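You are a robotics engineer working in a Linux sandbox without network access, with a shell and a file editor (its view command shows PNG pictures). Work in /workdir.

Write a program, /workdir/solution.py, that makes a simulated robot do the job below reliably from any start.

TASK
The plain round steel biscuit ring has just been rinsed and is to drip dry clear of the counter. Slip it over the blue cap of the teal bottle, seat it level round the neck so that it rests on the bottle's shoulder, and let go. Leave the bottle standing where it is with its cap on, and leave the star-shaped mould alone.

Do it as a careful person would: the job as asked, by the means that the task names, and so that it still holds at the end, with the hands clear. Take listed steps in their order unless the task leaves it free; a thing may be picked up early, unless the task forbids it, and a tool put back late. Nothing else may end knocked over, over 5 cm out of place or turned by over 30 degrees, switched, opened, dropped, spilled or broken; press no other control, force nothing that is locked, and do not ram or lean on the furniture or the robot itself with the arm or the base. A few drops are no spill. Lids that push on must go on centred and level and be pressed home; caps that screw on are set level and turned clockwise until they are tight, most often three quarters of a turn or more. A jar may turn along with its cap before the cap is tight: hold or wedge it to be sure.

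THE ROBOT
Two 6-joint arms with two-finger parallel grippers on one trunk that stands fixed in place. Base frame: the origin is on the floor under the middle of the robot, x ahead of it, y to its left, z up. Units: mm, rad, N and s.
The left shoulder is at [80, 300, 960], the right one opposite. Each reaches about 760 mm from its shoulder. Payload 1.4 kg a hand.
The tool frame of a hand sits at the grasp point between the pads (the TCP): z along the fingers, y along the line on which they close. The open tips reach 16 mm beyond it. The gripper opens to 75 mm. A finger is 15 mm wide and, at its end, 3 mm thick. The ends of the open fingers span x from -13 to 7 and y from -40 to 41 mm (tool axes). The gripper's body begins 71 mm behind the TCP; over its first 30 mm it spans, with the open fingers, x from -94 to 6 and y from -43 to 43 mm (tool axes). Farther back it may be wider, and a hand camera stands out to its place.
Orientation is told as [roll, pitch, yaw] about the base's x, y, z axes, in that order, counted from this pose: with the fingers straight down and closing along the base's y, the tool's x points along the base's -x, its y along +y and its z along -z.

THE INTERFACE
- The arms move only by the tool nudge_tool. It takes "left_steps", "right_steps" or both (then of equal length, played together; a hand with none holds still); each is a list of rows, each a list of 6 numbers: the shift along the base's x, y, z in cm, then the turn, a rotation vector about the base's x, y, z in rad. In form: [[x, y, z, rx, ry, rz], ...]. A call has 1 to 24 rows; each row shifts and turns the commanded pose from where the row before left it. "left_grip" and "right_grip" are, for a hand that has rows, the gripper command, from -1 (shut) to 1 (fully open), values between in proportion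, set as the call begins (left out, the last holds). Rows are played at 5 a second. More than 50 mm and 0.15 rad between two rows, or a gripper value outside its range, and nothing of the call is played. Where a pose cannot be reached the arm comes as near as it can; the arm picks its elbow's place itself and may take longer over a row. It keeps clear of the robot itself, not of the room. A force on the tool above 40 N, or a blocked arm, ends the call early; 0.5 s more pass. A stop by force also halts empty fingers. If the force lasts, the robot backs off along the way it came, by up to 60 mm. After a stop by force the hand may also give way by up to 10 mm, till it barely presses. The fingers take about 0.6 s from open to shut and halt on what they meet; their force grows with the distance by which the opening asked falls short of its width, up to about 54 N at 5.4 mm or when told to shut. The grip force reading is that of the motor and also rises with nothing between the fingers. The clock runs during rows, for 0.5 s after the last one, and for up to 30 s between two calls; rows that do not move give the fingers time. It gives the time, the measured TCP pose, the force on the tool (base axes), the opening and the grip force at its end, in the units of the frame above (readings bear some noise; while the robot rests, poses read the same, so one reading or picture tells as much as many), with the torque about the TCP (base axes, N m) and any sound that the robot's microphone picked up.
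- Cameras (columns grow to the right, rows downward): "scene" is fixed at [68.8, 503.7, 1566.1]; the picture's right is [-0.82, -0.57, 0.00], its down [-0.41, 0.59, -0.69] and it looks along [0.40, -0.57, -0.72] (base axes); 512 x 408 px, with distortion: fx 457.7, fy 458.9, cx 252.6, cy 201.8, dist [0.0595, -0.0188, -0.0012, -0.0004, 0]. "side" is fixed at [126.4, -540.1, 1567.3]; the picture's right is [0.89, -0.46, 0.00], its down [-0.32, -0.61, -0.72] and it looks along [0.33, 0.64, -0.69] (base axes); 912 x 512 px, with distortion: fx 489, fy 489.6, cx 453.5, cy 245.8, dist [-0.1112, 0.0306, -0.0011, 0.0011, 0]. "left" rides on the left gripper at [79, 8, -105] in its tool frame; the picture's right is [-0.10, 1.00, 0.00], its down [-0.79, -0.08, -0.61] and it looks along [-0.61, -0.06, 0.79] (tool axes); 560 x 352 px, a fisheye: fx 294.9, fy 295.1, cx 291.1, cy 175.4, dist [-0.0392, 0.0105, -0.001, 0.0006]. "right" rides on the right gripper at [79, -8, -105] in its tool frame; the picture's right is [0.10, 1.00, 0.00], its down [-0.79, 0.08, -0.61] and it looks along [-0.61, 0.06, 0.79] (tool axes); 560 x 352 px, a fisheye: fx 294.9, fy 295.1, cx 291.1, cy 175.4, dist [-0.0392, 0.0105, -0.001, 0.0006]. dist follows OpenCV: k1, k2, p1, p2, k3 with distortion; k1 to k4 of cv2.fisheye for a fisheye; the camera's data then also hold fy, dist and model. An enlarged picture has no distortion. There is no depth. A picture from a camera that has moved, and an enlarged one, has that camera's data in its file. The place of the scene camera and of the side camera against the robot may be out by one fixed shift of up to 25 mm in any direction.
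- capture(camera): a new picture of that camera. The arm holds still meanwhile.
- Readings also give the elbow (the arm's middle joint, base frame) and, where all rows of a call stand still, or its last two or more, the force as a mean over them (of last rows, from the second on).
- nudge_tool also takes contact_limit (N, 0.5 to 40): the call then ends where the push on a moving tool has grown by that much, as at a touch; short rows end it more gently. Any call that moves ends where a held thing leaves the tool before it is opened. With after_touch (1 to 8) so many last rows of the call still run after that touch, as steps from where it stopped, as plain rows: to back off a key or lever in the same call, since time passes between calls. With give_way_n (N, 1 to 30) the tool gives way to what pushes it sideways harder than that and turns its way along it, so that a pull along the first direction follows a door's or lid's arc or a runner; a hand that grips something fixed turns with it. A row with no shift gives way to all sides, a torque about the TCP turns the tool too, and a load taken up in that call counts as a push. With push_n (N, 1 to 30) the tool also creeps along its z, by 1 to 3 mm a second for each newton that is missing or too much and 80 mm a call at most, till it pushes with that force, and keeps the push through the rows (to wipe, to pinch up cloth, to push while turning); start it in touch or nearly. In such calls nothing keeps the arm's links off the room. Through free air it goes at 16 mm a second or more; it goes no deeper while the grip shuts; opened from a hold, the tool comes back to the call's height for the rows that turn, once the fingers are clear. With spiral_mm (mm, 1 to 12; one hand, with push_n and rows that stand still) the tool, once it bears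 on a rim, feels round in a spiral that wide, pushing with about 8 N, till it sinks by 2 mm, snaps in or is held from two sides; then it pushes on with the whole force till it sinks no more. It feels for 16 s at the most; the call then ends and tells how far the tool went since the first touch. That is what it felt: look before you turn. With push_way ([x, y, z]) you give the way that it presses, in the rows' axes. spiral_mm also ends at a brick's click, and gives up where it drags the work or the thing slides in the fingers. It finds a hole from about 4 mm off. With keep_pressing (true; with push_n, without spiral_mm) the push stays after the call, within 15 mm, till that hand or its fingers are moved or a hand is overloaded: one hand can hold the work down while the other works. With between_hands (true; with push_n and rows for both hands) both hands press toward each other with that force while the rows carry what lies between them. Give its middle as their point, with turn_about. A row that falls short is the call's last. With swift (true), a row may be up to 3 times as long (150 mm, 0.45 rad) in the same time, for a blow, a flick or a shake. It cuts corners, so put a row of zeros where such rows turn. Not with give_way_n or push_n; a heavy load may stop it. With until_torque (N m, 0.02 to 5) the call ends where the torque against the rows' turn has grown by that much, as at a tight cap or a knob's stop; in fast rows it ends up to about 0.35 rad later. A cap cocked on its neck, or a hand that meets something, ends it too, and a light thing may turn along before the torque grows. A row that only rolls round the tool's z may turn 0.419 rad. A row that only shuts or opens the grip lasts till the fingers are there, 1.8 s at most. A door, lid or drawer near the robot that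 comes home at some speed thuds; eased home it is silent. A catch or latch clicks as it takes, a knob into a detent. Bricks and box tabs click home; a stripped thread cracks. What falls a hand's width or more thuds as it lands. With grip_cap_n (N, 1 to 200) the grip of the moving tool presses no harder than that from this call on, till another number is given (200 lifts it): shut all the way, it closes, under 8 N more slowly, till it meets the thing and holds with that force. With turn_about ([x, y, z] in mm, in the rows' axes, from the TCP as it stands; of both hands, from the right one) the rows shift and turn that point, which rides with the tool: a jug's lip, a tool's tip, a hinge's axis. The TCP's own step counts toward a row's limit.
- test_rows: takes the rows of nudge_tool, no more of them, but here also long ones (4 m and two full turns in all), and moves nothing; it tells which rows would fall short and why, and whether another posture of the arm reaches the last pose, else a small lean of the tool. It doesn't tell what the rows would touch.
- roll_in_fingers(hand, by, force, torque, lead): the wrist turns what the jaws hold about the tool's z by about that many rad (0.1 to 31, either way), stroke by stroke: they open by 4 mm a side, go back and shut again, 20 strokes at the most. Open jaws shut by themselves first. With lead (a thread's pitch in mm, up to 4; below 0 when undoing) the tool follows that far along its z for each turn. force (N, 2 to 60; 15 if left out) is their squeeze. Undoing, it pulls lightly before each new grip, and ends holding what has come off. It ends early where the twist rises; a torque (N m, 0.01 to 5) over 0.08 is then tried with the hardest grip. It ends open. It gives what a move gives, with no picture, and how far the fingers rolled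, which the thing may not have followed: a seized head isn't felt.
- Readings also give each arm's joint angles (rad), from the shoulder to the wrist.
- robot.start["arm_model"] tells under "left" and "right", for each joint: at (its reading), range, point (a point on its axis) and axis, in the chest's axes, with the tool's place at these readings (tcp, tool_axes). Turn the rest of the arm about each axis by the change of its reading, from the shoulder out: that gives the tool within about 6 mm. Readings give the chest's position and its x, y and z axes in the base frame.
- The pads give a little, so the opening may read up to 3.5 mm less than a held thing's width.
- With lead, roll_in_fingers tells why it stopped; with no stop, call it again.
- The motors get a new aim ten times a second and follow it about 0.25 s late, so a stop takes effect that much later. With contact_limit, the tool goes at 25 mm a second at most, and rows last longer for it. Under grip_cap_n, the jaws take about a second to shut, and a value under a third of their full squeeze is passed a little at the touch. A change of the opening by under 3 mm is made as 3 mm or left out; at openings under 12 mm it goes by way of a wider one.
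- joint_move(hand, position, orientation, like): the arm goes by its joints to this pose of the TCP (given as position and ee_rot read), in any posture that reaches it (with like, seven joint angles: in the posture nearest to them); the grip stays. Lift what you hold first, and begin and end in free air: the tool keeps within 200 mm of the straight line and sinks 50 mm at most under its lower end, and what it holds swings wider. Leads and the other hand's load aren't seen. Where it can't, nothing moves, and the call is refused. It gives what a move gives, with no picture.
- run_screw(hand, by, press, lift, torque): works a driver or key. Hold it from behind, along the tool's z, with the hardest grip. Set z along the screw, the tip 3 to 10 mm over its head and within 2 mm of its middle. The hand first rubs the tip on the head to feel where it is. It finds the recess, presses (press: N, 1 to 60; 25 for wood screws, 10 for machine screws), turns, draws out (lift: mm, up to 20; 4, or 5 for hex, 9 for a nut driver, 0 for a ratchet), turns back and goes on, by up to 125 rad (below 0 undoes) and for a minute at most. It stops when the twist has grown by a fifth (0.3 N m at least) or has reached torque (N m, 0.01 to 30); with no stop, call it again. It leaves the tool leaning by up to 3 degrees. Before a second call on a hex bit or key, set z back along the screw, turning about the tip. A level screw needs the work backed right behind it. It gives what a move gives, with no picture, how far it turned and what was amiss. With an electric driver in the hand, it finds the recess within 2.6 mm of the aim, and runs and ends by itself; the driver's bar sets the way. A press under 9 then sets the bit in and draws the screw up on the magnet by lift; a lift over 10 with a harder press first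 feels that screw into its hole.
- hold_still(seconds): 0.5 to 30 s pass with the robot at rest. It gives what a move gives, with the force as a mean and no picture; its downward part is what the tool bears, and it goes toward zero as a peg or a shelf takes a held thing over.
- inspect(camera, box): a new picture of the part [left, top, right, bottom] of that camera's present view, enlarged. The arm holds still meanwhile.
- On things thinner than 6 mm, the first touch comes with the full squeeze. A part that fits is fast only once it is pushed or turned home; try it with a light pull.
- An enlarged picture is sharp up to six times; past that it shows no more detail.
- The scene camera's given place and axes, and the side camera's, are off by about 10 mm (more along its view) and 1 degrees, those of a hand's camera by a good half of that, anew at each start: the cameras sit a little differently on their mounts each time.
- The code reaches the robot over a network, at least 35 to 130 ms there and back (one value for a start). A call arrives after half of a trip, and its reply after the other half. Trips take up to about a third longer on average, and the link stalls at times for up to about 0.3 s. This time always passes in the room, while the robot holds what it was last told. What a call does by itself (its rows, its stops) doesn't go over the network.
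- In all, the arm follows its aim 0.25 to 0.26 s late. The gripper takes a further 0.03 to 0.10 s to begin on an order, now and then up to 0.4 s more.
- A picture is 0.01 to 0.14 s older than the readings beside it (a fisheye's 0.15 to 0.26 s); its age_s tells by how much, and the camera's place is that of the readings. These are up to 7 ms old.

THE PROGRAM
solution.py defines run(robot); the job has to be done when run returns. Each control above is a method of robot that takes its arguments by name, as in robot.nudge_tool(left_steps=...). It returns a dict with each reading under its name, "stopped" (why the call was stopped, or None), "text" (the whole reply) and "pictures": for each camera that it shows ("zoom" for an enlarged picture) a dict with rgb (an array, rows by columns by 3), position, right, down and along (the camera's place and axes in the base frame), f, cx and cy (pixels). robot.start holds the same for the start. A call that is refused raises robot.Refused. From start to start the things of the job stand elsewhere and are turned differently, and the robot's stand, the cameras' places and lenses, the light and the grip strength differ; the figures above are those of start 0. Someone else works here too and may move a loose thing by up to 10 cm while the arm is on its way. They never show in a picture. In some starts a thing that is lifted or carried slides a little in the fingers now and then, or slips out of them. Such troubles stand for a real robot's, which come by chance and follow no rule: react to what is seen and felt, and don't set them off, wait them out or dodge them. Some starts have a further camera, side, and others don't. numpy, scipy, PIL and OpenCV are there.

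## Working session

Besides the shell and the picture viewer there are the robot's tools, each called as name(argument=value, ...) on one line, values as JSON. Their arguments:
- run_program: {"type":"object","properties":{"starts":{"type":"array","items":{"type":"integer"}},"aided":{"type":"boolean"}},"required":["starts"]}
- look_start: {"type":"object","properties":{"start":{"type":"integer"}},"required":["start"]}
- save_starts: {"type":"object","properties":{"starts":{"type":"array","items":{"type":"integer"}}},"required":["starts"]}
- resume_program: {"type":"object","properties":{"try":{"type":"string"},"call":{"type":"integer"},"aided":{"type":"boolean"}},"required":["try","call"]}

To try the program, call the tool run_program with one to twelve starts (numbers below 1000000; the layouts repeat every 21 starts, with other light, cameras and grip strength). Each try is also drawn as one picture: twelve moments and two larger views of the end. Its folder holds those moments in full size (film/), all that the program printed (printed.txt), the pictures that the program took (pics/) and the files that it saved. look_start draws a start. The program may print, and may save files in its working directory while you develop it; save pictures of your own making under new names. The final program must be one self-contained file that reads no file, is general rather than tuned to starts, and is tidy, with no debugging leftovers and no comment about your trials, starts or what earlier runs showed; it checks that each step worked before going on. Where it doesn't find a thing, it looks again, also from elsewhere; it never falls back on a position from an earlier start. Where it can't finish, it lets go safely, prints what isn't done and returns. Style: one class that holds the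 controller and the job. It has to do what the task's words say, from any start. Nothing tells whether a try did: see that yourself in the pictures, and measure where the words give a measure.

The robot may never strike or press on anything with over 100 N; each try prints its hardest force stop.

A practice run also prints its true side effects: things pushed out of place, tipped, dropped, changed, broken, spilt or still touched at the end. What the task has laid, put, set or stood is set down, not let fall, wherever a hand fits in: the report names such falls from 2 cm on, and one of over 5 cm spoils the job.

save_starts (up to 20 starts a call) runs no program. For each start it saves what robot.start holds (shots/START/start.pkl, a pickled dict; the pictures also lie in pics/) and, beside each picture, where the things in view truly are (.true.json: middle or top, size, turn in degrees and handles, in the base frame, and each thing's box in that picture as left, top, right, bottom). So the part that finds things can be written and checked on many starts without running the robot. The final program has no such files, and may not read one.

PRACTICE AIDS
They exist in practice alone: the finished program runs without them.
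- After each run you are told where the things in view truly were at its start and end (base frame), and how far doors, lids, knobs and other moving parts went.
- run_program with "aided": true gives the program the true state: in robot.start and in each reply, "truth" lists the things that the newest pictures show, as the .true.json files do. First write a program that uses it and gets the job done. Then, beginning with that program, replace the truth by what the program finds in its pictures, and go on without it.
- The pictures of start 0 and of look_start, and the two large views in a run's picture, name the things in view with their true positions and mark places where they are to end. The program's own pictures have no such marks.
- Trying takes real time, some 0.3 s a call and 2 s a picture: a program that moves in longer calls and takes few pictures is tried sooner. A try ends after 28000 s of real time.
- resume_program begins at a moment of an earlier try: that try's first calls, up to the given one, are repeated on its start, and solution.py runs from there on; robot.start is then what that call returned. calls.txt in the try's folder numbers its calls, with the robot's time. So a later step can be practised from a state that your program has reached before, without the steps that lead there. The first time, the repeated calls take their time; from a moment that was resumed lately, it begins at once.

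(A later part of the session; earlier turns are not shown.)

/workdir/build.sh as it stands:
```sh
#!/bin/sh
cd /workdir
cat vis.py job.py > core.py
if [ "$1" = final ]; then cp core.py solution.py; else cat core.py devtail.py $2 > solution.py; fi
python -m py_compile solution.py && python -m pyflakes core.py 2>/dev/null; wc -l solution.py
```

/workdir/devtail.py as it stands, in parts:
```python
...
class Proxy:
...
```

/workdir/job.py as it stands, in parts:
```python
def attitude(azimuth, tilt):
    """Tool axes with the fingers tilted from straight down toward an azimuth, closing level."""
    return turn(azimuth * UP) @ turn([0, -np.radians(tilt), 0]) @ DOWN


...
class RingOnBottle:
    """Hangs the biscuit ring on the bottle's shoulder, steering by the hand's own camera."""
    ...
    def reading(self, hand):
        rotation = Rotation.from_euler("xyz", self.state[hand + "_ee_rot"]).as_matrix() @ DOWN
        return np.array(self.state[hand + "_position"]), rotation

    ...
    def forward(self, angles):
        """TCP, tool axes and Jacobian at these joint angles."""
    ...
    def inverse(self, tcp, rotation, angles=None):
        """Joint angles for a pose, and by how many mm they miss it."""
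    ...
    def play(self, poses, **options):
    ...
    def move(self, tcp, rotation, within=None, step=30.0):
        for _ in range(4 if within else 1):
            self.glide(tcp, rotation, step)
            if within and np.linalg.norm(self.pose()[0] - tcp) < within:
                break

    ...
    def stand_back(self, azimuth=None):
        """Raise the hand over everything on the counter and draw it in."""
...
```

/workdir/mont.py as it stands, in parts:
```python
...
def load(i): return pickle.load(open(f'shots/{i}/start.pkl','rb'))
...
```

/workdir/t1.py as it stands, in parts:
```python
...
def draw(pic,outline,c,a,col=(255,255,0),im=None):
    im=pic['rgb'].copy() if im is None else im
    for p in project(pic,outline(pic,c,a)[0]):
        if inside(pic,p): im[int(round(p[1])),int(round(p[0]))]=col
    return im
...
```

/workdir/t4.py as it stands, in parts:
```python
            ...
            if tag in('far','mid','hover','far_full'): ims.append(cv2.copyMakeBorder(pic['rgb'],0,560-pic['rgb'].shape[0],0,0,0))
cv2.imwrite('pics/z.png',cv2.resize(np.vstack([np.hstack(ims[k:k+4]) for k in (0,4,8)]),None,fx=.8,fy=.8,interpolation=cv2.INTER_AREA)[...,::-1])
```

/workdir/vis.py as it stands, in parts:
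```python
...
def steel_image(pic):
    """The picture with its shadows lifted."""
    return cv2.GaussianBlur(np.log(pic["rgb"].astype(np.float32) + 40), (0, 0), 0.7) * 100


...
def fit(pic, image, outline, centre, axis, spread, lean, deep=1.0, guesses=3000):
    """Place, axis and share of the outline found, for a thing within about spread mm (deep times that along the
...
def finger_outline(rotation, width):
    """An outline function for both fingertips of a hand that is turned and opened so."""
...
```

run_program(starts=[1,5,8], aided=true)

```text
start 1: the program ran to its end; ended at 21 s after 19 calls; force stops 0; side effects: round cutter is still touched; picture: runs/007_start1/film.png
truly, at the start (base frame, mm): round biscuit mould middle [590.0, 40.0, 909.0], turned -90.0 degrees; hand gel bottle middle [530.0, 170.0, 958.0], turned -90.0 degrees; coin middle [550.0, -200.0, 901.0], turned -90.0 degrees; fried pastel middle [582.0, 342.0, 916.0], turned -85.0 degrees; lid middle [530.0, 170.0, 1011.0], turned -90.0 degrees; pastel tray middle [580.0, 450.0, 907.0], turned -90.0 degrees; fried pastel middle [579.0, 450.0, 916.0], turned -87.0 degrees; debit card middle [520.0, -50.0, 900.0], turned -78.0 degrees; fried pastel middle [580.0, 559.0, 916.0], turned -88.0 degrees; star biscuit mould middle [630.0, -93.0, 909.0], turned -90.0 degrees; cash drawer middle [646.0, -500.0, 941.0], slid to 0.0 (shut 0.0, open 272.0); terminal confirm key middle [707.0, -198.0, 931.0], slid to -0.0 (shut 0.0, open 4.0); till zero key middle [630.0, -512.0, 1045.0], slid to -0.0 (shut 0.0, open 4.0); terminal zero key middle [707.0, -170.0, 931.0], slid to -0.0 (shut 0.0, open 4.0); till one key middle [662.0, -480.0, 1045.0], slid to -0.0 (shut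 0.0, open 4.0); terminal clear key middle [707.0, -142.0, 931.0], slid to -0.0 (shut 0.0, open 4.0)
truly, at the end (base frame, mm): round biscuit mould middle [454.0, 210.0, 1042.0], turned -79.0 degrees; hand gel bottle middle [530.0, 170.0, 958.0], turned -90.0 degrees; lid middle [530.0, 170.0, 1011.0], turned -90.0 degrees; fried pastel middle [582.0, 342.0, 916.0], turned -85.0 degrees; coin middle [550.0, -200.0, 901.0], turned -90.0 degrees; fried pastel middle [579.0, 450.0, 916.0], turned -87.0 degrees; pastel tray middle [580.0, 450.0, 907.0], turned -90.0 degrees; debit card middle [520.0, -50.0, 900.0], turned -78.0 degrees; star biscuit mould middle [630.0, -93.0, 909.0], turned -90.0 degrees; fried pastel middle [580.0, 559.0, 916.0], turned -88.0 degrees; cash drawer middle [646.0, -500.0, 941.0], slid to 0.0 (shut 0.0, open 272.0); terminal confirm key middle [707.0, -198.0, 931.0], slid to -0.0 (shut 0.0, open 4.0); clear cake dome middle [840.0, 120.0, 958.0], turned -90.0 degrees; till zero key middle [630.0, -512.0, 1045.0], slid to -0.0 (shut 0.0, open 4.0); terminal zero key middle [707.0, -170.0, 931.0], slid to -0.0 (shut 0.0, open 4.0); strawberry cake middle [840.0, 120.0, 942.0], turned -90.0 degrees
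truly, parts that move: cash drawer slides from 0 (shut) to 272 (open) mm: 0 at the start, 0 to 0 on the way, 0 at the end; terminal confirm key slides from 0 (shut) to 4 (open) mm: -0 at the start, -0 to -0 on the way, -0 at the end; till zero key slides from 0 (shut) to 4 (open) mm: -0 at the start, -0 to -0 on the way, -0 at the end; terminal zero key slides from 0 (shut) to 4 (open) mm: -0 at the start, -0 to -0 on the way, -0 at the end; till one key slides from 0 (shut) to 4 (open) mm: -0 at the start, -0 to -0 on the way, -0 at the end; terminal clear key slides from 0 (shut) to 4 (open) mm: -0 at the start, -0 to -0 on the way, -0 at the end; terminal nine key slides from 0 (shut) to 4 (open) mm: -0 at the start, -0 to -0 on the way, -0 at the end; terminal seven key slides from 0 (shut) to 4 (open) mm: -0 at the start, -0 to -0 on the way, -0 at the end
)
         ~~~~~^^
  File "solution.py", line 636, in run
    self.slip_over()
    ~~~~~~~~~~~~~~^^
  File "solution.py", line 674, in g
    r=f(s,*a,**k)
  File "solution.py", line 615, in slip_over
    raise RuntimeError("the bottle isn't where it was")
RuntimeError: the bottle isn't where it was

start 5: the program ran to its end; ended at 26 s after 22 calls; force stops 0; side effects: round cutter is still touched; picture: runs/007_start5/film.png
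truly, at the start (base frame, mm): round biscuit mould middle [640.0, 140.0, 909.0], turned -90.0 degrees; hand gel bottle middle [580.0, 270.0, 958.0], turned -90.0 degrees; lid middle [580.0, 270.0, 1011.0], turned -90.0 degrees; fried pastel middle [632.0, 442.0, 916.0], turned -85.0 degrees; coin middle [600.0, -100.0, 901.0], turned -90.0 degrees; debit card middle [570.0, 50.0, 900.0], turned -78.0 degrees; cash drawer middle [696.0, -400.0, 941.0], slid to 0.0 (shut 0.0, open 272.0); pastel tray middle [630.0, 550.0, 907.0], turned -90.0 degrees; fried pastel middle [629.0, 550.0, 916.0], turned -87.0 degrees; till zero key middle [680.0, -412.0, 1045.0], slid to -0.0 (shut 0.0, open 4.0); till drawer key middle [605.0, -550.0, 1020.0], turned to 0.0 degrees (shut 0.0, open 90.0); till one key middle [712.0, -380.0, 1045.0], slid to -0.0 (shut 0.0, open 4.0); till two key middle [712.0, -412.0, 1045.0], slid to -0.0 (shut 0.0, open 4.0); till four key middle [744.0, -380.0, 1045.0], slid to -0.0 (shut 0.0, open 4.0); till total key middle [700.0, -510.0, 1045.0], slid to -0.0 (shut 0.0, open 4.0); star biscuit mould middle [680.0, 7.0, 909.0], turned -90.0 degrees
truly, at the end (base frame, mm): round biscuit mould middle [505.0, 276.0, 1037.0], turned -79.0 degrees; hand gel bottle middle [580.0, 270.0, 958.0], turned -90.0 degrees; lid middle [580.0, 270.0, 1011.0], turned -90.0 degrees; fried pastel middle [632.0, 442.0, 916.0], turned -85.0 degrees; debit card middle [570.0, 50.0, 900.0], turned -78.0 degrees; coin middle [600.0, -100.0, 901.0], turned -90.0 degrees; cash drawer middle [696.0, -400.0, 941.0], slid to 0.0 (shut 0.0, open 272.0); fried pastel middle [629.0, 550.0, 916.0], turned -87.0 degrees; pastel tray middle [630.0, 550.0, 907.0], turned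 -90.0 degrees; till zero key middle [680.0, -412.0, 1045.0], slid to -0.0 (shut 0.0, open 4.0); till drawer key middle [605.0, -550.0, 1020.0], turned to 0.0 degrees (shut 0.0, open 90.0); star biscuit mould middle [680.0, 7.0, 909.0], turned -90.0 degrees; till one key middle [712.0, -380.0, 1045.0], slid to -0.0 (shut 0.0, open 4.0); till two key middle [712.0, -412.0, 1045.0], slid to -0.0 (shut 0.0, open 4.0); till four key middle [744.0, -380.0, 1045.0], slid to -0.0 (shut 0.0, open 4.0); till total key middle [700.0, -510.0, 1045.0], slid to -0.0 (shut 0.0, open 4.0)
truly, parts that move: cash drawer slides from 0 (shut) to 272 (open) mm: 0 at the start, 0 to 0 on the way, 0 at the end; till zero key slides from 0 (shut) to 4 (open) mm: -0 at the start, -0 to -0 on the way, -0 at the end; till drawer key turns from 0 (shut) to 90 (open) degrees: 0 at the start, 0 to 0 on the way, 0 at the end; till one key slides from 0 (shut) to 4 (open) mm: -0 at the start, -0 to -0 on the way, -0 at the end; till two key slides from 0 (shut) to 4 (open) mm: -0 at the start, -0 to -0 on the way, -0 at the end; till four key slides from 0 (shut) to 4 (open) mm: -0 at the start, -0 to -0 on the way, -0 at the end; till total key slides from 0 (shut) to 4 (open) mm: -0 at the start, -0 to -0 on the way, -0 at the end; terminal confirm key slides from 0 (shut) to 4 (open) mm: -0 at the start, -0 to -0 on the way, -0 at the end
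)
         ~~~~~^^
  File "solution.py", line 636, in run
    self.slip_over()
    ~~~~~~~~~~~~~~^^
  File "solution.py", line 674, in g
    r=f(s,*a,**k)
  File "solution.py", line 615, in slip_over
    raise RuntimeError("the bottle isn't where it was")
RuntimeError: the bottle isn't where it was

start 8: the program ran to its end; ended at 23 s after 19 calls; force stops 0; side effects: round cutter is still touched; picture: runs/007_start8/film.png
truly, at the start (base frame, mm): round biscuit mould middle [640.0, -110.0, 909.0], turned -90.0 degrees; hand gel bottle middle [580.0, 20.0, 958.0], turned -90.0 degrees; debit card middle [570.0, -200.0, 900.0], turned -78.0 degrees; coin middle [600.0, -350.0, 901.0], turned -90.0 degrees; pastel tray middle [630.0, 300.0, 907.0], turned -90.0 degrees; fried pastel middle [629.0, 300.0, 916.0], turned -87.0 degrees; fried pastel middle [630.0, 409.0, 916.0], turned -88.0 degrees; fried pastel middle [632.0, 192.0, 916.0], turned -85.0 degrees; star biscuit mould middle [680.0, -243.0, 909.0], turned -90.0 degrees; lid middle [580.0, 20.0, 1011.0], turned -90.0 degrees; terminal clear key middle [757.0, -292.0, 931.0], slid to -0.0 (shut 0.0, open 4.0); terminal zero key middle [757.0, -320.0, 931.0], slid to -0.0 (shut 0.0, open 4.0); terminal confirm key middle [757.0, -348.0, 931.0], slid to -0.0 (shut 0.0, open 4.0); warm display switch middle [579.0, 630.0, 945.0], turned to 0.0 degrees (shut 0.0, open 60.0); terminal seven key middle [782.0, -292.0, 931.0], slid to -0.0 (shut 0.0, open 4.0); terminal eight key middle [782.0, -320.0, 931.0], slid to -0.0 (shut 0.0, open 4.0)
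truly, at the end (base frame, mm): round biscuit mould middle [508.0, -22.0, 1045.0], turned -76.0 degrees; hand gel bottle middle [580.0, 20.0, 958.0], turned -90.0 degrees; lid middle [580.0, 20.0, 1011.0], turned -90.0 degrees; pastel tray middle [630.0, 300.0, 907.0], turned -90.0 degrees; fried pastel middle [629.0, 300.0, 916.0], turned -87.0 degrees; debit card middle [570.0, -200.0, 900.0], turned -78.0 degrees; fried pastel middle [630.0, 409.0, 916.0], turned -88.0 degrees; fried pastel middle [632.0, 192.0, 916.0], turned -85.0 degrees; star biscuit mould middle [680.0, -243.0, 909.0], turned -90.0 degrees; coin middle [600.0, -350.0, 901.0], turned -90.0 degrees; warm display switch middle [579.0, 630.0, 945.0], turned to 0.0 degrees (shut 0.0, open 60.0); terminal clear key middle [757.0, -292.0, 931.0], slid to -0.0 (shut 0.0, open 4.0); clear cake dome middle [890.0, -30.0, 958.0], turned -90.0 degrees; strawberry cake middle [890.0, -30.0, 942.0], turned -90.0 degrees; terminal seven key middle [782.0, -292.0, 931.0], slid to -0.0 (shut 0.0, open 4.0); terminal zero key middle [757.0, -320.0, 931.0], slid to -0.0 (shut 0.0, open 4.0)
truly, parts that move: terminal clear key slides from 0 (shut) to 4 (open) mm: -0 at the start, -0 to -0 on the way, -0 at the end; terminal zero key slides from 0 (shut) to 4 (open) mm: -0 at the start, -0 to -0 on the way, -0 at the end; terminal confirm key slides from 0 (shut) to 4 (open) mm: -0 at the start, -0 to -0 on the way, -0 at the end; warm display switch turns from 0 (shut) to 60 (open) degrees: 0 at the start, 0 to 0 on the way, 0 at the end; terminal seven key slides from 0 (shut) to 4 (open) mm: -0 at the start, -0 to -0 on the way, -0 at the end; terminal eight key slides from 0 (shut) to 4 (open) mm: -0 at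 the start, -0 to -0 on the way, -0 at the end; terminal four key slides from 0 (shut) to 4 (open) mm: -0 at the start, -0 to -0 on the way, -0 at the end
)
         ~~~~~^^
  File "solution.py", line 636, in run
    self.slip_over()
    ~~~~~~~~~~~~~~^^
  File "solution.py", line 674, in g
    r=f(s,*a,**k)
  File "solution.py", line 615, in slip_over
    raise RuntimeError("the bottle isn't where it was")
RuntimeError: the bottle isn't where it was
```

```bash
cd /workdir && cat runs/007_start1/log.txt | head -60; cat > show.py <<'E'
import pickle,sys,cv2,numpy as np
ims=[]
for a in sys.argv[1:]:
    d,ks=a.split(':'); P=pickle.load(open(f'runs/{d}/pics.pkl','rb'))
    for k in ks.split(','):
        im=P[int(k)]['pic']['rgb']; s=560/max(im.shape[:2]); im=cv2.resize(im,None,fx=s,fy=s,interpolation=cv2.INTER_AREA)
        im=cv2.copyMakeBorder(im,0,560-im.shape[0],0,560-im.shape[1],0)
        cv2.putText(im,f'{d} {k}',(5,550),0,.7,(255,255,0),2); ims.append(im)
n=min(len(ims),3 if len(ims) in(5,6,9) else 4)
while len(ims)%n: ims.append(ims[0]*0)
m=np.vstack([np.hstack(ims[k:k+n]) for k in range(0,len(ims),n)])
s=min(1,1700/m.shape[1]); cv2.imwrite('pics/z.png',cv2.resize(m,None,fx=s,fy=s,interpolation=cv2.INTER_AREA)[...,::-1])
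E
python show.py 007_start1:-3,-2,-1 007_start8:-3,-2,-1
```

```text
[0] survey t=0.0
[1]  pic#0 scene  true ring [590.  40. 909.] cap [ 530.  170. 1019.]
[2]  pic#1 scene [238, 124, 311, 197] true ring [590.  40. 909.] cap [ 530.  170. 1019.]
    fit cap [ 536.8  187.5 1003.4] err [  6.8  17.5 -15.6] ax [0.7 0.6] true 0 q 0.88
[3]  pic#2 scene [288, 174, 342, 227] true ring [590.  40. 909.] cap [ 530.  170. 1019.]
    fit ring [591.6  48.8 898.2] err [  1.6   8.8 -10.8] ax [0.3 0.3] true 0 q 0.79
plan left 38 0
[3] pick t=0.0
[3] stand_back t=0.0
[4]  to [306.1 298.4 985. ] tilt 15.0 err [-1.6 -0.3 -0.1] [0.  0.1 0.2] F [0.4, 0.9, -0.9] w 75.0
[5]  to [ 358.5  158.9 1073.4] tilt 30.0 err [1.  0.7 1.2] [ 0.  0. -0.] F [-4.7, 2.3, -5.5] w 75.0
[6]  to [ 456.8  112.4 1074.7] tilt 30.0 err [-1.6 -0.4  0.1] [-0.1  0.1 -0.2] F [-5.3, 2.9, -3.6] w 75.0
[7]  pic#3 left [165, 0, 405, 220] true ring [590.  40. 909.] cap [ 530.  170. 1019.]
    fit None [ 452.6  107.6 1070.2] ax [-45.1  21.1] q 0.64
    fit ring [577.   39.5 919.3] err [-13.   -0.5  10.3] ax [0.7 0.2] true 0 q 0.83
    bias [-0.4 -0.5  0.2] mount [0. 0. 0.]
[8]  to [ 526.    66.4 1027. ] tilt 38.0 err [-1.2  0.4 -2. ] [ 0.2  0.5 -0. ] F [-11.2, 5.4, -5.8] w 75.0
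[9]  pic#4 left [165, 0, 405, 220] true ring [590.  40. 909.] cap [ 530.  170. 1019.]
    fit None [ 521.3   72.8 1021.4] ax [-40.9  20.2] q 0.70
    fit ring [580.6  40.7 920.8] err [-9.4  0.7 11.8] ax [-0.4 -0.1] true 0 q 0.81
    bias [-0.2 -0.2  0.1] mount [0. 0. 0.]
[10]  to [558.3  51.3 966.9] tilt 38.0 err [-1.1 -1.3  2.1] [-0.3 -0.  -0.2] F [-2.7, 1.3, 0.9] w 75.0
[11]  pic#5 left [165, 0, 405, 220] true ring [590.  40. 909.] cap [ 530.  170. 1019.]
    fit None [553.4  56.6 964.8] ax [-40.3  20.5] q 0.72
    fit ring [582.8  35.4 921.9] err [-7.2 -4.6 12.9] ax [-0.4 -0.4] true 0 q 0.80
    bias [ 0.3  0.  -0.3] mount [ 7.6  4.2 -0.6]
[12]  to [574.5  39.1 928.3] tilt 38.0 err [0.6 0.6 0.2] [-0.   0.1  0.1] F [-6.6, 3.7, -0.7] w 75.0
[13]  pic#6 left [165, 0, 405, 220] true ring [590.  40. 909.] cap [ 530.  170. 1019.]
    fit None [575.1  39.6 928.3] ax [-40.2  20.9] q 0.64
[15]  pic#7 left [165, 0, 405, 220] true ring [592.  36. 909.] cap [ 530.  170. 1019.]
    fit ring [584.6  31.9 921.6] err [-7.4 -4.1 12.6] ax [0.2 0.5] true 0 q 0.71
    held [ 6.1 -2.5 -7.9] [1.3 1. ]
[16]  to [580.1  36.9 954.3] tilt 39.3 err [-2.4  1.9  0.2] [ 0.3  0.6 -0. ] F [-6.5, 3.5, -2.0] w 48.8
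[17]  to [ 526.3   63.5 1053.4] tilt 39.3 err [-0.3 -2.2 -3.7] [ 0.4  0.4 -0.3] F [1.5, 0.2, -1.7] w 48.8
[17] slip_over t=19.2
[18]  to [ 443.6  211.8 1056.2] tilt 39.3 err [-1.7  0.6  4.3] [-0.2 -0.6  0.1] F [3.1, -1.7, 2.2] w 48.8
[19]  pic#8 left [165, 0, 405, 220] true ring [ 454.  210. 1042.] cap [ 530.  170. 1019.]
    fit ring [ 448.1  208.  1052.6] err [-5.9 -2.  10.6] ax [-0.9 -0.1] true 1 q 0.78
    held [ 6.8 -3.  -8.1] [1.  0.6]
Traceback (most recent call last):
  File "solution.py", line 696, in run
    try: j.run()
         ~~~~~^^
  File "solution.py", line 636, in run
    self.slip_over()
    ~~~~~~~~~~~~~~^^
  File "solution.py", line 674, in g
    r=f(s,*a,**k)
  File "solution.py", line 615, in slip_over
    raise RuntimeError("the bottle isn't where it was")
RuntimeError: the bottle isn't where it was

end 21.2 19
```

View /workdir/pics/z.png

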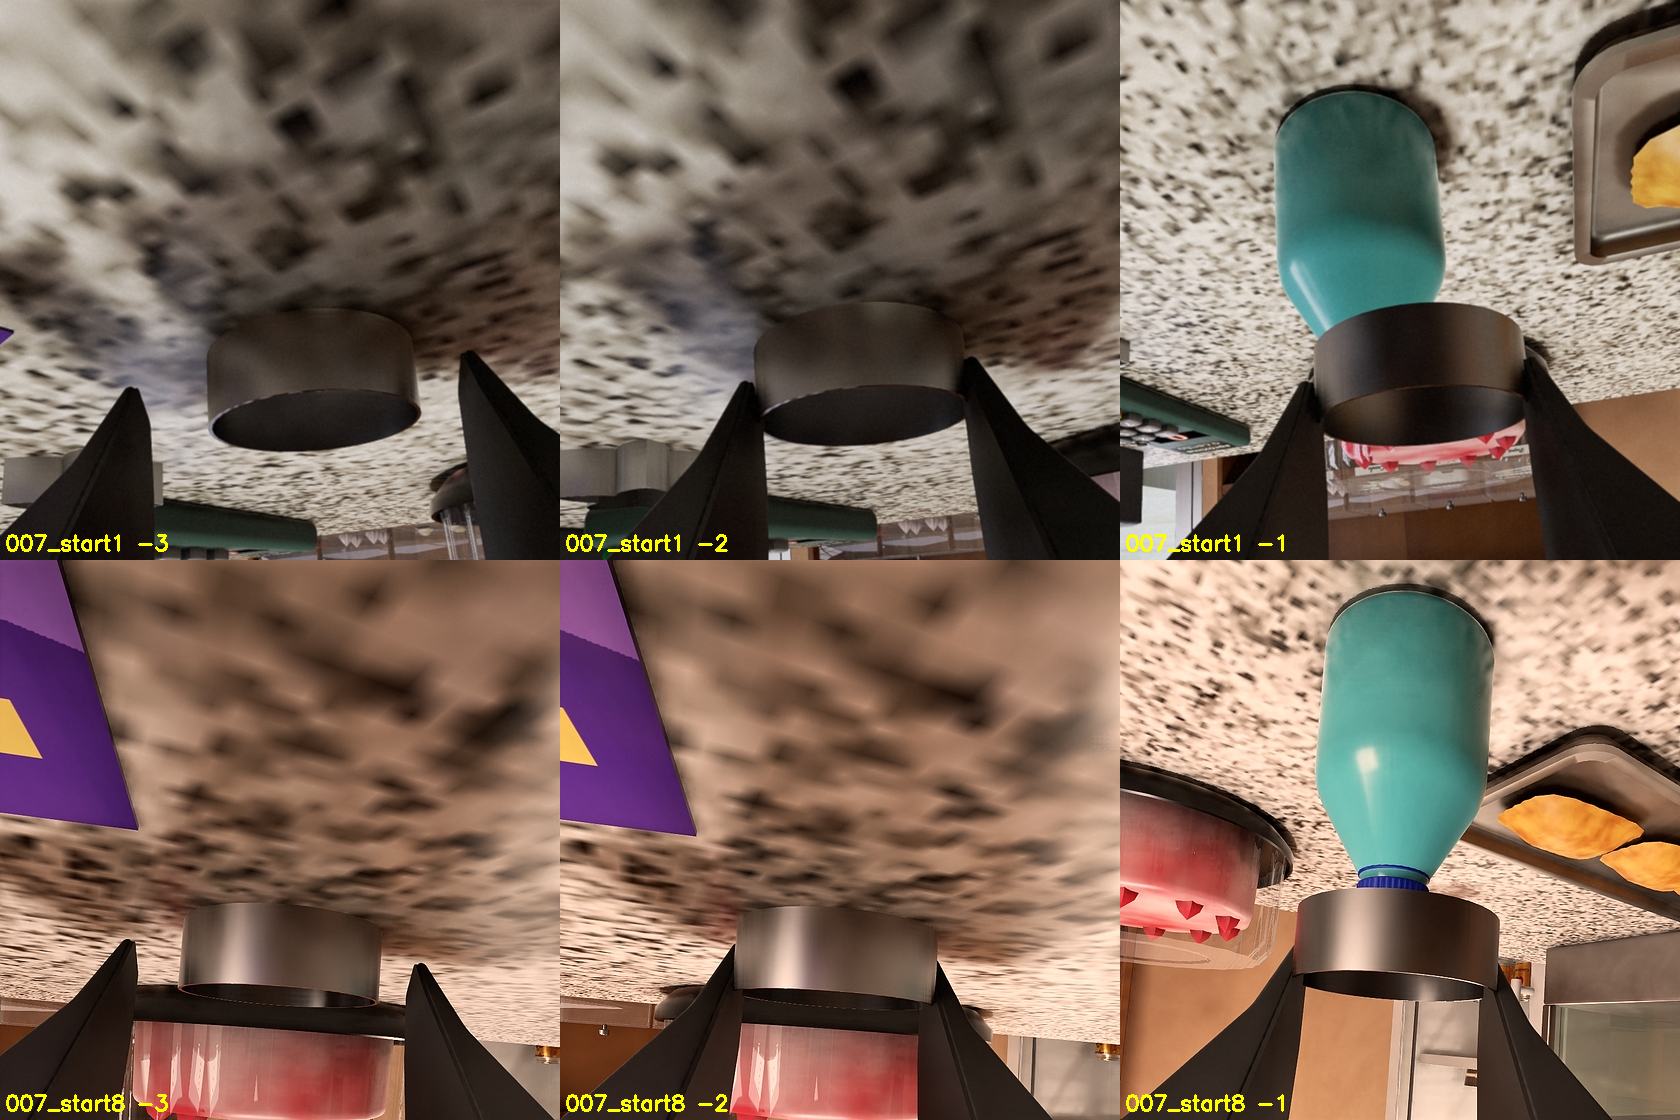

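```bash
cd /workdir && grep -h -E "fit None|held|mount" runs/007_start5/log.txt runs/007_start8/log.txt; cat > t5.py <<'E'
from t1 import *
ims=[]
for d in sys.argv[1:]:
    P=[e for e in pickle.load(open(f'runs/{d}/pics.pkl','rb')) if e['width']>70 and e['pic']['rgb'].shape==(560,560,3)][:2]
    for e in P:
        pic=e['pic']; p,R=e['pose']; o=finger_outline(R,e['width'])
        c,a,q=fit(pic,steel_image(pic),o,p,R[:,0],5,.015)
        print(d,e['width'],(c-p)@R,np.degrees(a@R)[1:],round(q,2),np.linalg.norm(c-pic['position']))
        b=(255*(pic['rgb']/255.)**.6).astype(np.uint8)
        ims.append(draw(pic,o,c,a,im=draw(pic,o,p,R[:,0],(255,0,0),im=b))[330:480,80:510])
cv2.imwrite('pics/z.png',cv2.resize(np.vstack([np.hstack(ims[k:k+2]) for k in range(0,len(ims),2)]),None,fx=2,fy=2,interpolation=cv2.INTER_CUBIC)[...,::-1])
E
python t5.py 007_start1 007_start5 007_start8
```

```text
    fit None [ 510.9  158.1 1059.4] ax [-47.8  13.5] q 0.85
    bias [-1.3 -2.2  0.8] mount [-2.8 -4.6  3. ]
    fit None [ 590.1  168.1 1017.8] ax [-43.9  10.3] q 0.95
    bias [-1.9 -2.3  1.2] mount [-3.  -4.3  2.3]
    bias [-2.  -2.4  1.3] mount [-3.  -4.3  2.3]
    held [  7.9   0.7 -11.4] [0.2 0.4]
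    held [  8.1   0.6 -11.8] [0.3 0.2]
    fit None [ 507.5 -149.5 1085.6] ax [-46.9 -16.1] q 0.96
    bias [ 0.7 -1.7 -0.4] mount [-1.8 -5.3  3. ]
    bias [ 1.  -1.2 -0.6] mount [-1.8 -5.3  3. ]
    bias [ 1.2 -0.3 -0.8] mount [-1.8 -5.3  3. ]
    held [ 5.9 -0.1 -8.6] [1.1 0.1]
    held [  4.6  -0.  -11.1] [-0.8  0.2]
007_start1 75.0 [ 3.1 -5.   3.5] [-0.7 -0.3] 0.61 132.98527661871262
007_start1 75.0 [ 6.9  3.7 -0.8] [-0.3 -0.1] 0.67 126.78523869844294
007_start5 75.1 [-0.1 -0.   0.2] [-0.8 -0.2] 0.85 136.04399476229474
007_start5 75.1 [ 0.  -0.  -0.1] [-0.7 -0.2] 0.93 135.6151458685407
007_start8 75.0 [-0. -0.  0.] [-0.  -0.4] 0.96 134.85907186775447
007_start8 75.0 [ 0.9 -1.1  0.9] [-0.  -0.4] 0.99 134.79420536750715
```

View /workdir/pics/z.png

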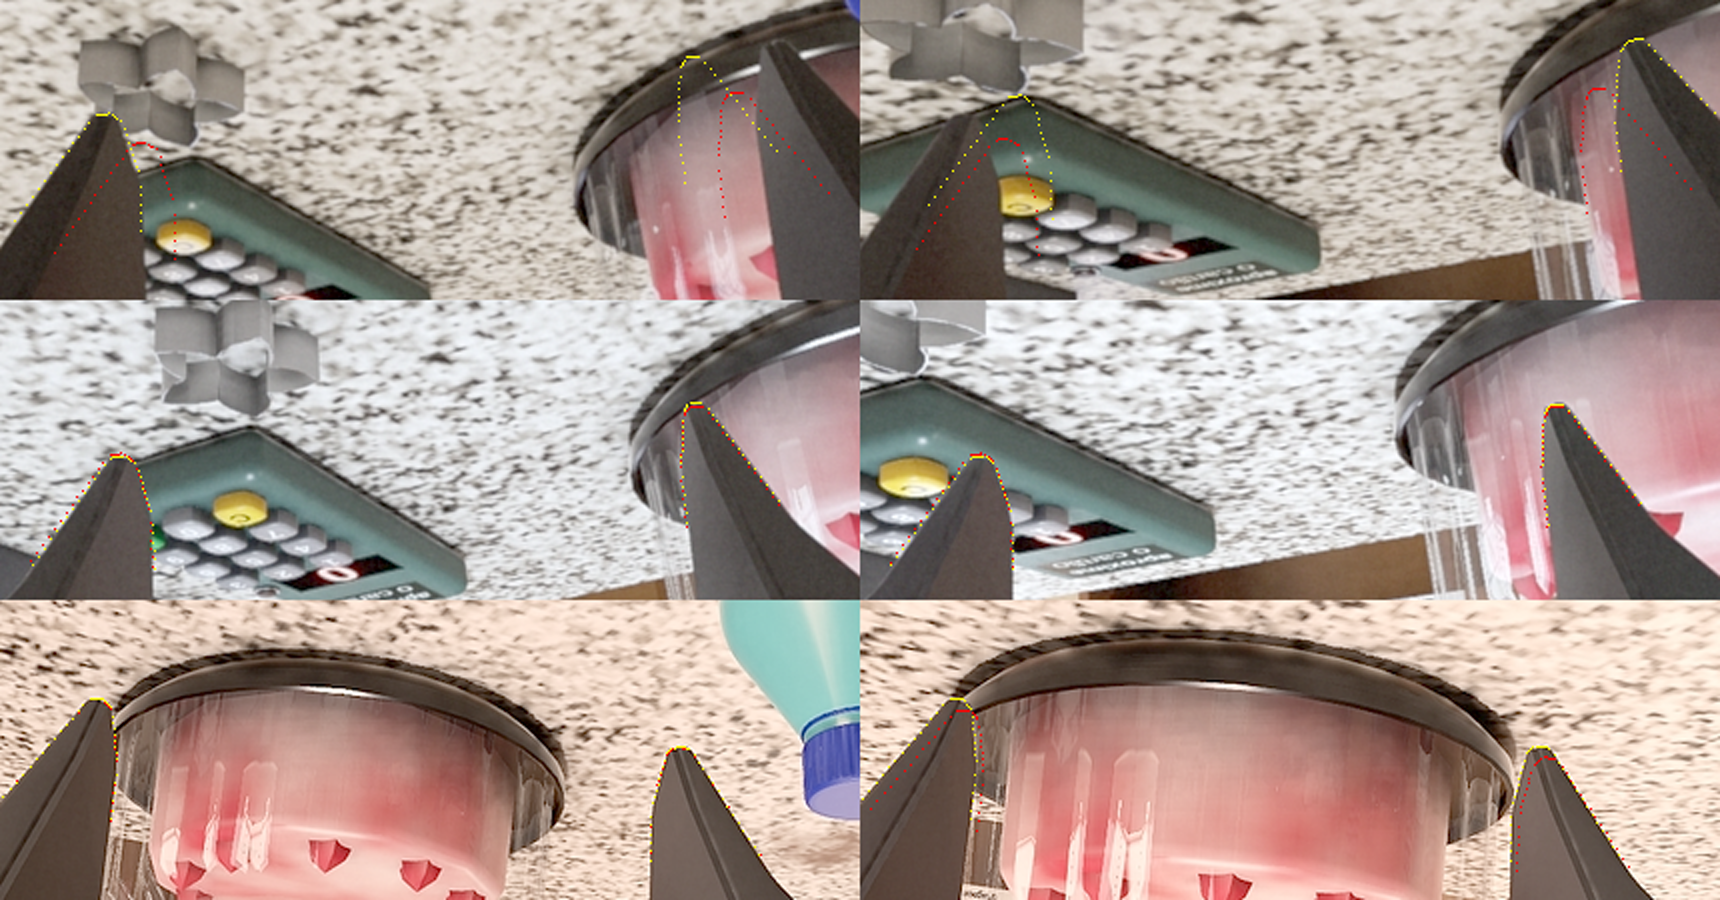

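```bash
cd /workdir && sed -n 7,50p runs/007_start5/log.txt | cut -c1-170; sed -n 20,42p runs/007_start8/log.txt | cut -c1-170; python - <<'E'
import pickle,numpy as np
from scipy.spatial.transform import Rotation
for i in range(4):
  s=pickle.load(open(f'/workdir/shots/{i}/start.pkl','rb'))
  for h in('left','right'):
    p=s['pictures'][h]; R=Rotation.from_euler('xyz',s[h+'_ee_rot']).as_matrix()@np.diag([-1,1,-1])
    print(h,((np.array(p['position'])-s[h+'_position'])@R).round(2),(np.array([p['right'],p['down'],p['along']])@R).round(4).tolist())
print(p['position'],p['right'])
E
```

```text
plan left 38 0
[3] pick t=0.0
[3] stand_back t=0.0
[4]  to [396.3 300.7 987.3] tilt 15.0 err [-0.6 -0.4  0.8] [0.1 0.1 0.1] F [-1.7, -0.5, -2.5] w 75.1
[5]  to [ 376.1  205.  1046.6] tilt 30.0 err [-0.6 -0.1 -0.2] [ 0.1 -0.1 -0.4] F [3.0, 0.7, 1.7] w 75.1
[6]  to [ 510.2  164.7 1060.3] tilt 30.0 err [-1.7 -1.1  0.3] [-0.1  0.   0. ] F [-7.1, 1.8, -3.8] w 75.1
[7]  pic#3 left [165, 0, 405, 220] true ring [640. 140. 909.] cap [ 580.  270. 1019.]
    fit None [ 510.9  158.1 1059.4] ax [-47.8  13.5] q 0.85
    fit ring [638.9 150.3 902.8] err [-1.1 10.3 -6.2] ax [2.6 0.8] true 0 q 0.87
    bias [-1.3 -2.2  0.8] mount [-2.8 -4.6  3. ]
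[8]  to [ 588.7  167.  1015.2] tilt 38.0 err [1.6 0.7 1.9] [ 0.  -0.4  0.1] F [0.9, -0.3, 2.1] w 75.1
[9]  pic#4 left [165, 0, 405, 220] true ring [640. 140. 909.] cap [ 580.  270. 1019.]
    fit None [ 590.1  168.1 1017.8] ax [-43.9  10.3] q 0.95
    fit ring [646.5 143.4 908.7] err [ 6.5  3.4 -0.3] ax [0.2 0.7] true 0 q 0.80
    bias [-1.9 -2.3  1.2] mount [-3.  -4.3  2.3]
[10]  to [623.7 150.8 955.1] tilt 38.0 err [-1.5 -1.   1.1] [0.1 0.2 0.1] F [-4.7, 1.3, -1.2] w 75.1
[11]  pic#5 left [165, 0, 405, 220] true ring [640. 140. 909.] cap [ 580.  270. 1019.]
    fit ring [645.8 138.2 907.5] err [ 5.8 -1.8 -1.5] ax [0.1 0. ] true 0 q 0.73
    bias [-2.  -2.4  1.3] mount [-3.  -4.3  2.3]
[12]  to [637.1 140.6 914. ] tilt 38.0 err [ 3.  -0.9 -0.8] [-0.3 -0.5  0.1] F [-9.4, 3.5, -0.5] w 75.1
[13]  to [637.1 140.6 914. ] tilt 38.0 err [ 2.1 -0.5 -0.5] [ 0.  -0.5 -0.3] F [0.7, 0.7, -0.4] w 75.1
[14]  to [637.1 140.6 914. ] tilt 38.0 err [-1.6  0.5  1.9] [0.2 0.4 0.2] F [8.9, -1.7, 1.2] w 75.1
[15]  to [637.1 140.6 914. ] tilt 38.0 err [-0.3  0.6  1.4] [ 0.1  0.2 -0. ] F [3.7, -1.5, -0.1] w 75.1
[16]  pic#6 left [165, 0, 405, 220] true ring [640. 140. 909.] cap [ 580.  270. 1019.]
[18]  pic#7 left [165, 0, 405, 220] true ring [642. 142. 909.] cap [ 580.  270. 1019.]
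    fit ring [645.4 139.2 907.2] err [ 3.4 -2.8 -1.8] ax [-0.4  0.2] true 0 q 0.80
    held [  7.9   0.7 -11.4] [0.2 0.4]
[19]  to [637.5 140.6 943.6] tilt 38.6 err [-1.6 -0.2 -9. ] [0.3 1.2 0. ] F [6.7, -2.0, -0.2] w 48.6
[20]  to [ 579.6  156.5 1026.6] tilt 38.6 err [ -1.4   0.3 -12.8] [ 0.5  1.8 -0.1] F [-3.2, 0.4, -3.8] w 48.6
[20] slip_over t=23.6
[21]  to [ 500.8  275.8 1033. ] tilt 38.2 err [ 0.1  0.7 11.1] [-0.1 -1.4  0.1] F [6.2, -1.1, 1.9] w 48.6
[22]  pic#8 left [165, 0, 405, 220] true ring [ 505.  276. 1037.] cap [ 580.  270. 1019.]
    fit ring [ 509.3  276.7 1032.5] err [ 4.3  0.7 -4.5] ax [-1.3 -0.1] true 1 q 0.88
    held [  8.1   0.6 -11.8] [0.3 0.2]
Traceback (most recent call last):
  File "solution.py", line 696, in run
    try: j.run()
         ~~~~~^^
  File "solution.py", line 636, in run
    self.slip_over()
    ~~~~~~~~~~~~~~^^
  File "solution.py", line 674, in g
    r=f(s,*a,**k)
  File "solution.py", line 615, in slip_over
    bias [ 1.  -1.2 -0.6] mount [-1.8 -5.3  3. ]
[10]  to [ 624.1 -119.3  957.1] tilt 47.0 err [ -8.8  -3.1 -20.5] [-0.7  2.7 -0.3] F [3.2, 1.2, -1.7] w 75.0
[11]  pic#5 right [165, 0, 405, 220] true ring [ 640. -110.  909.] cap [ 580.   20. 1019.]
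    fit ring [ 645.7 -112.2  911.4] err [ 5.7 -2.2  2.4] ax [-0.8 -0.5] true 0 q 0.91
    bias [ 1.2 -0.3 -0.8] mount [-1.8 -5.3  3. ]
[12]  to [ 636.8 -115.2  917.4] tilt 47.0 err [ 1.  -0.7  0.8] [ 0.1 -0.2 -0.3] F [-6.4, -1.8, -0.7] w 75.0
[13]  pic#6 right [165, 0, 405, 220] true ring [ 640. -110.  909.] cap [ 580.   20. 1019.]
[15]  pic#7 right [165, 0, 405, 220] true ring [ 640. -111.  909.] cap [ 580.   20. 1019.]
    fit ring [ 645.  -113.7  908.8] err [ 5.  -2.7 -0.2] ax [0.5 0.2] true 0 q 0.78
    held [ 5.9 -0.1 -8.6] [1.1 0.1]
[16]  to [ 639.3 -115.4  942.3] tilt 47.6 err [-0.5 -0.9 -4.5] [-0.   0.3  0. ] F [-0.7, -0.2, -2.1] w 48.8
[17]  to [ 582.1 -133.5 1054.6] tilt 47.6 err [-2.4 -1.1  0.3] [-0.   0.3  0. ] F [0.5, 0.5, -0.8] w 48.8
[17] slip_over t=20.8
[18]  to [ 510.   -27.7 1058.1] tilt 48.1 err [-0.8  1.6 -1.3] [-0.1  0.3  0.5] F [4.1, 1.9, 1.2] w 48.6
[19]  pic#8 right [165, 0, 405, 220] true ring [ 508.  -22. 1045.] cap [ 580.   20. 1019.]
    fit ring [ 513.3  -23.6 1045.8] err [ 5.3 -1.6  0.8] ax [-1.3 -0.8] true 2 q 0.84
    held [  4.6  -0.  -11.1] [-0.8  0.2]
Traceback (most recent call last):
  File "solution.py", line 696, in run
    try: j.run()
         ~~~~~^^
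  File "solution.py", line 636, in run
    self.slip_over()
left [  79.14    7.71 -105.46] [[-0.098, 0.9952, -0.0021], [-0.7868, -0.0788, -0.6122], [-0.6095, -0.0583, 0.7908]]
right [  79.16   -7.71 -104.3 ] [[0.0958, 0.9954, -0.0011], [-0.7863, 0.075, -0.6134], [-0.6106, 0.0594, 0.7898]]
left [  79.44    7.51 -105.17] [[-0.0977, 0.9952, 0.0005], [-0.7869, -0.0768, -0.6122], [-0.6093, -0.0603, 0.7907]]
right [  77.97   -7.78 -102.45] [[0.0954, 0.9954, 0.0001], [-0.7864, 0.0754, -0.6131], [-0.6103, 0.0584, 0.79]]
left [  78.93    7.81 -105.01] [[-0.0982, 0.9952, -0.001], [-0.7874, -0.0783, -0.6115], [-0.6085, -0.0592, 0.7912]]
right [  79.12   -8.   -104.28] [[0.0965, 0.9953, -0.001], [-0.7874, 0.0756, -0.6118], [-0.6089, 0.0599, 0.7909]]
left [  78.79    7.81 -105.31] [[-0.098, 0.9952, -0.0012], [-0.7868, -0.0782, -0.6122], [-0.6094, -0.0591, 0.7908]]
right [  79.21   -7.61 -103.99] [[0.0966, 0.9953, -0.0023], [-0.7867, 0.0749, -0.6128], [-0.6098, 0.061, 0.7903]]
[ 318.3 -308.8  988.1] [-0.0986  0.9951  0.009 ]
```

```bash
cd /workdir && ls runs/ runs/004_start4 runs/005_start3; sed -n 1,200p runs/005_start3/printed.txt | cut -c1-190 | head -120; sed -n 8,14p runs/007_start8/calls.txt | cut -c1-400; sed -n 12,20p runs/007_start8/log.txt
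```

```text
runs/:
003_start4
004_start4
005_start3
006_start0
006_start5
006_start8
007_start1
007_start5
007_start8

runs/004_start4:
calls.txt
film
film.png
log.pkl
pics
printed.txt
solution.py

runs/005_start3:
calls.txt
film
film.png
log.pkl
moves.txt
pics
printed.txt
solution.py
8 10.7 s nudge_tool
9 10.9 s inspect
10 12.5 s nudge_tool
11 12.7 s inspect
12 14.3 s nudge_tool
13 14.5 s inspect
14 17.1 s nudge_tool
[6]  to [ 502.8 -147.5 1084. ] tilt 30.0 err [0.1 2.  3.3] [ 0.1 -0.4 -0. ] F [-3.8, -0.8, -2.0] w 75.0
[7]  pic#3 right [165, 0, 405, 220] true ring [ 640. -110.  909.] cap [ 580.   20. 1019.]
    fit None [ 507.5 -149.5 1085.6] ax [-46.9 -16.1] q 0.96
    fit ring [ 639.9 -110.7  908.8] err [-0.1 -0.7 -0.2] ax [ 1.9 -0.2] true 0 q 0.91
    bias [ 0.7 -1.7 -0.4] mount [-1.8 -5.3  3. ]
[8]  to [ 589.6 -129.3 1019.9] tilt 38.0 err [ 3.1  2.  -0.5] [ 0.1 -0.4  0.1] F [8.1, 2.9, 4.6] w 75.0
[9]  pic#4 right [165, 0, 405, 220] true ring [ 640. -110.  909.] cap [ 580.   20. 1019.]
    fit ring [ 647.6 -110.9  911.2] err [ 7.6 -0.9  2.2] ax [-0.4 -0.5] true 0 q 0.85
    bias [ 1.  -1.2 -0.6] mount [-1.8 -5.3  3. ]
```

```bash
cd /workdir && cat > exp1.py <<'E'


def run(robot):
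    j=RingOnBottle(Proxy(robot)); j.top=np.array([530.,120,1019]); j.hand='left'; D=[]
    j.stand_back(0.)
    R=attitude(0.1,40); p=np.array([560.,350,1060])
    j.move(p,R); j.play([j.aim['left']]*4)
    q0=j.inverse(*j.aim['left'])[0]
    def rec(tag,qc):
        q=j.inverse(*j.reading('left'))[0]
        D.append((tag,qc.copy(),q,np.array(j.state['left_joint angles']),j.reading('left')[0],j.state['text']))
    for k in (0,1,3,4,5):
        amp=26 if k==1 else 14
        seq=list(range(2,amp+1,2))+[amp]*2+list(range(amp-2,-amp-1,-2))+[-amp]*2+list(range(-amp+2,1,2))
        for v in seq:
            qc=q0.copy(); qc[k]+=v*1e-3
            j.play([j.forward(qc)[:2]]*2); rec(k,qc)
    pickle.dump((q0,D),open('exp.pkl','wb'))
E
./build.sh dev exp1.py
```

```text
716 solution.py
```

run_program(starts=[0], aided=true)

```text
start 0: the program ran to its end; ended at 191 s after 188 calls; force stops 0; side effects: none; picture: runs/008_start0/film.png
truly, at the start (base frame, mm): round biscuit mould middle [590.0, -10.0, 909.0], turned -90.0 degrees; hand gel bottle middle [530.0, 120.0, 958.0], turned -90.0 degrees; coin middle [550.0, -250.0, 901.0], turned -90.0 degrees; fried pastel middle [582.0, 292.0, 916.0], turned -85.0 degrees; pastel tray middle [580.0, 400.0, 907.0], turned -90.0 degrees; fried pastel middle [579.0, 400.0, 916.0], turned -87.0 degrees; debit card middle [520.0, -100.0, 900.0], turned -78.0 degrees; lid middle [530.0, 120.0, 1011.0], turned -90.0 degrees; fried pastel middle [580.0, 509.0, 916.0], turned -88.0 degrees; star biscuit mould middle [630.0, -143.0, 909.0], turned -90.0 degrees; terminal confirm key middle [707.0, -248.0, 931.0], slid to -0.0 (shut 0.0, open 4.0); terminal zero key middle [707.0, -220.0, 931.0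], slid to -0.0 (shut 0.0, open 4.0); terminal clear key middle [707.0, -192.0, 931.0], slid to -0.0 (shut 0.0, open 4.0); cash drawer middle [646.0, -550.0, 941.0], slid to 0.0 (shut 0.0, open 272.0); terminal nine key middle [732.0, -248.0, 931.0], slid to -0.0 (shut 0.0, open 4.0); terminal eight key middle [732.0, -220.0, 931.0], slid to -0.0 (shut 0.0, open 4.0)
truly, at the end (base frame, mm): round biscuit mould middle [590.0, -10.0, 909.0], turned -90.0 degrees; hand gel bottle middle [530.0, 120.0, 958.0], turned -90.0 degrees; fried pastel middle [579.0, 400.0, 916.0], turned -87.0 degrees; fried pastel middle [582.0, 292.0, 916.0], turned -85.0 degrees; pastel tray middle [580.0, 400.0, 907.0], turned -90.0 degrees; fried pastel middle [580.0, 509.0, 916.0], turned -88.0 degrees; lid middle [530.0, 120.0, 1011.0], turned -90.0 degrees; coin middle [550.0, -250.0, 901.0], turned -90.0 degrees; debit card middle [520.0, -100.0, 900.0], turned -78.0 degrees; star biscuit mould middle [630.0, -143.0, 909.0], turned -90.0 degrees; warm display switch middle [529.0, 730.0, 945.0], turned to 0.0 degrees (shut 0.0, open 60.0); clear cake dome middle [840.0, 70.0, 958.0], turned -90.0 degrees; terminal confirm key middle [707.0, -248.0, 931.0], slid to -0.0 (shut 0.0, open 4.0); terminal zero key middle [707.0, -220.0, 931.0], slid to -0.0 (shut 0.0, open 4.0); strawberry cake middle [840.0, 70.0, 942.0], turned -90.0 degrees; terminal clear key middle [707.0, -192.0, 931.0], slid to -0.0 (shut 0.0, open 4.0)
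truly, parts that move: terminal confirm key slides from 0 (shut) to 4 (open) mm: -0 at the start, -0 to -0 on the way, -0 at the end; terminal zero key slides from 0 (shut) to 4 (open) mm: -0 at the start, -0 to -0 on the way, -0 at the end; terminal clear key slides from 0 (shut) to 4 (open) mm: -0 at the start, -0 to -0 on the way, -0 at the end; cash drawer slides from 0 (shut) to 272 (open) mm: 0 at the start, 0 to 0 on the way, 0 at the end; terminal nine key slides from 0 (shut) to 4 (open) mm: -0 at the start, -0 to -0 on the way, -0 at the end; terminal eight key slides from 0 (shut) to 4 (open) mm: -0 at the start, -0 to -0 on the way, -0 at the end; warm display switch turns from 0 (shut) to 60 (open) degrees: 0 at the start, 0 to 0 on the way, 0 at the end
```

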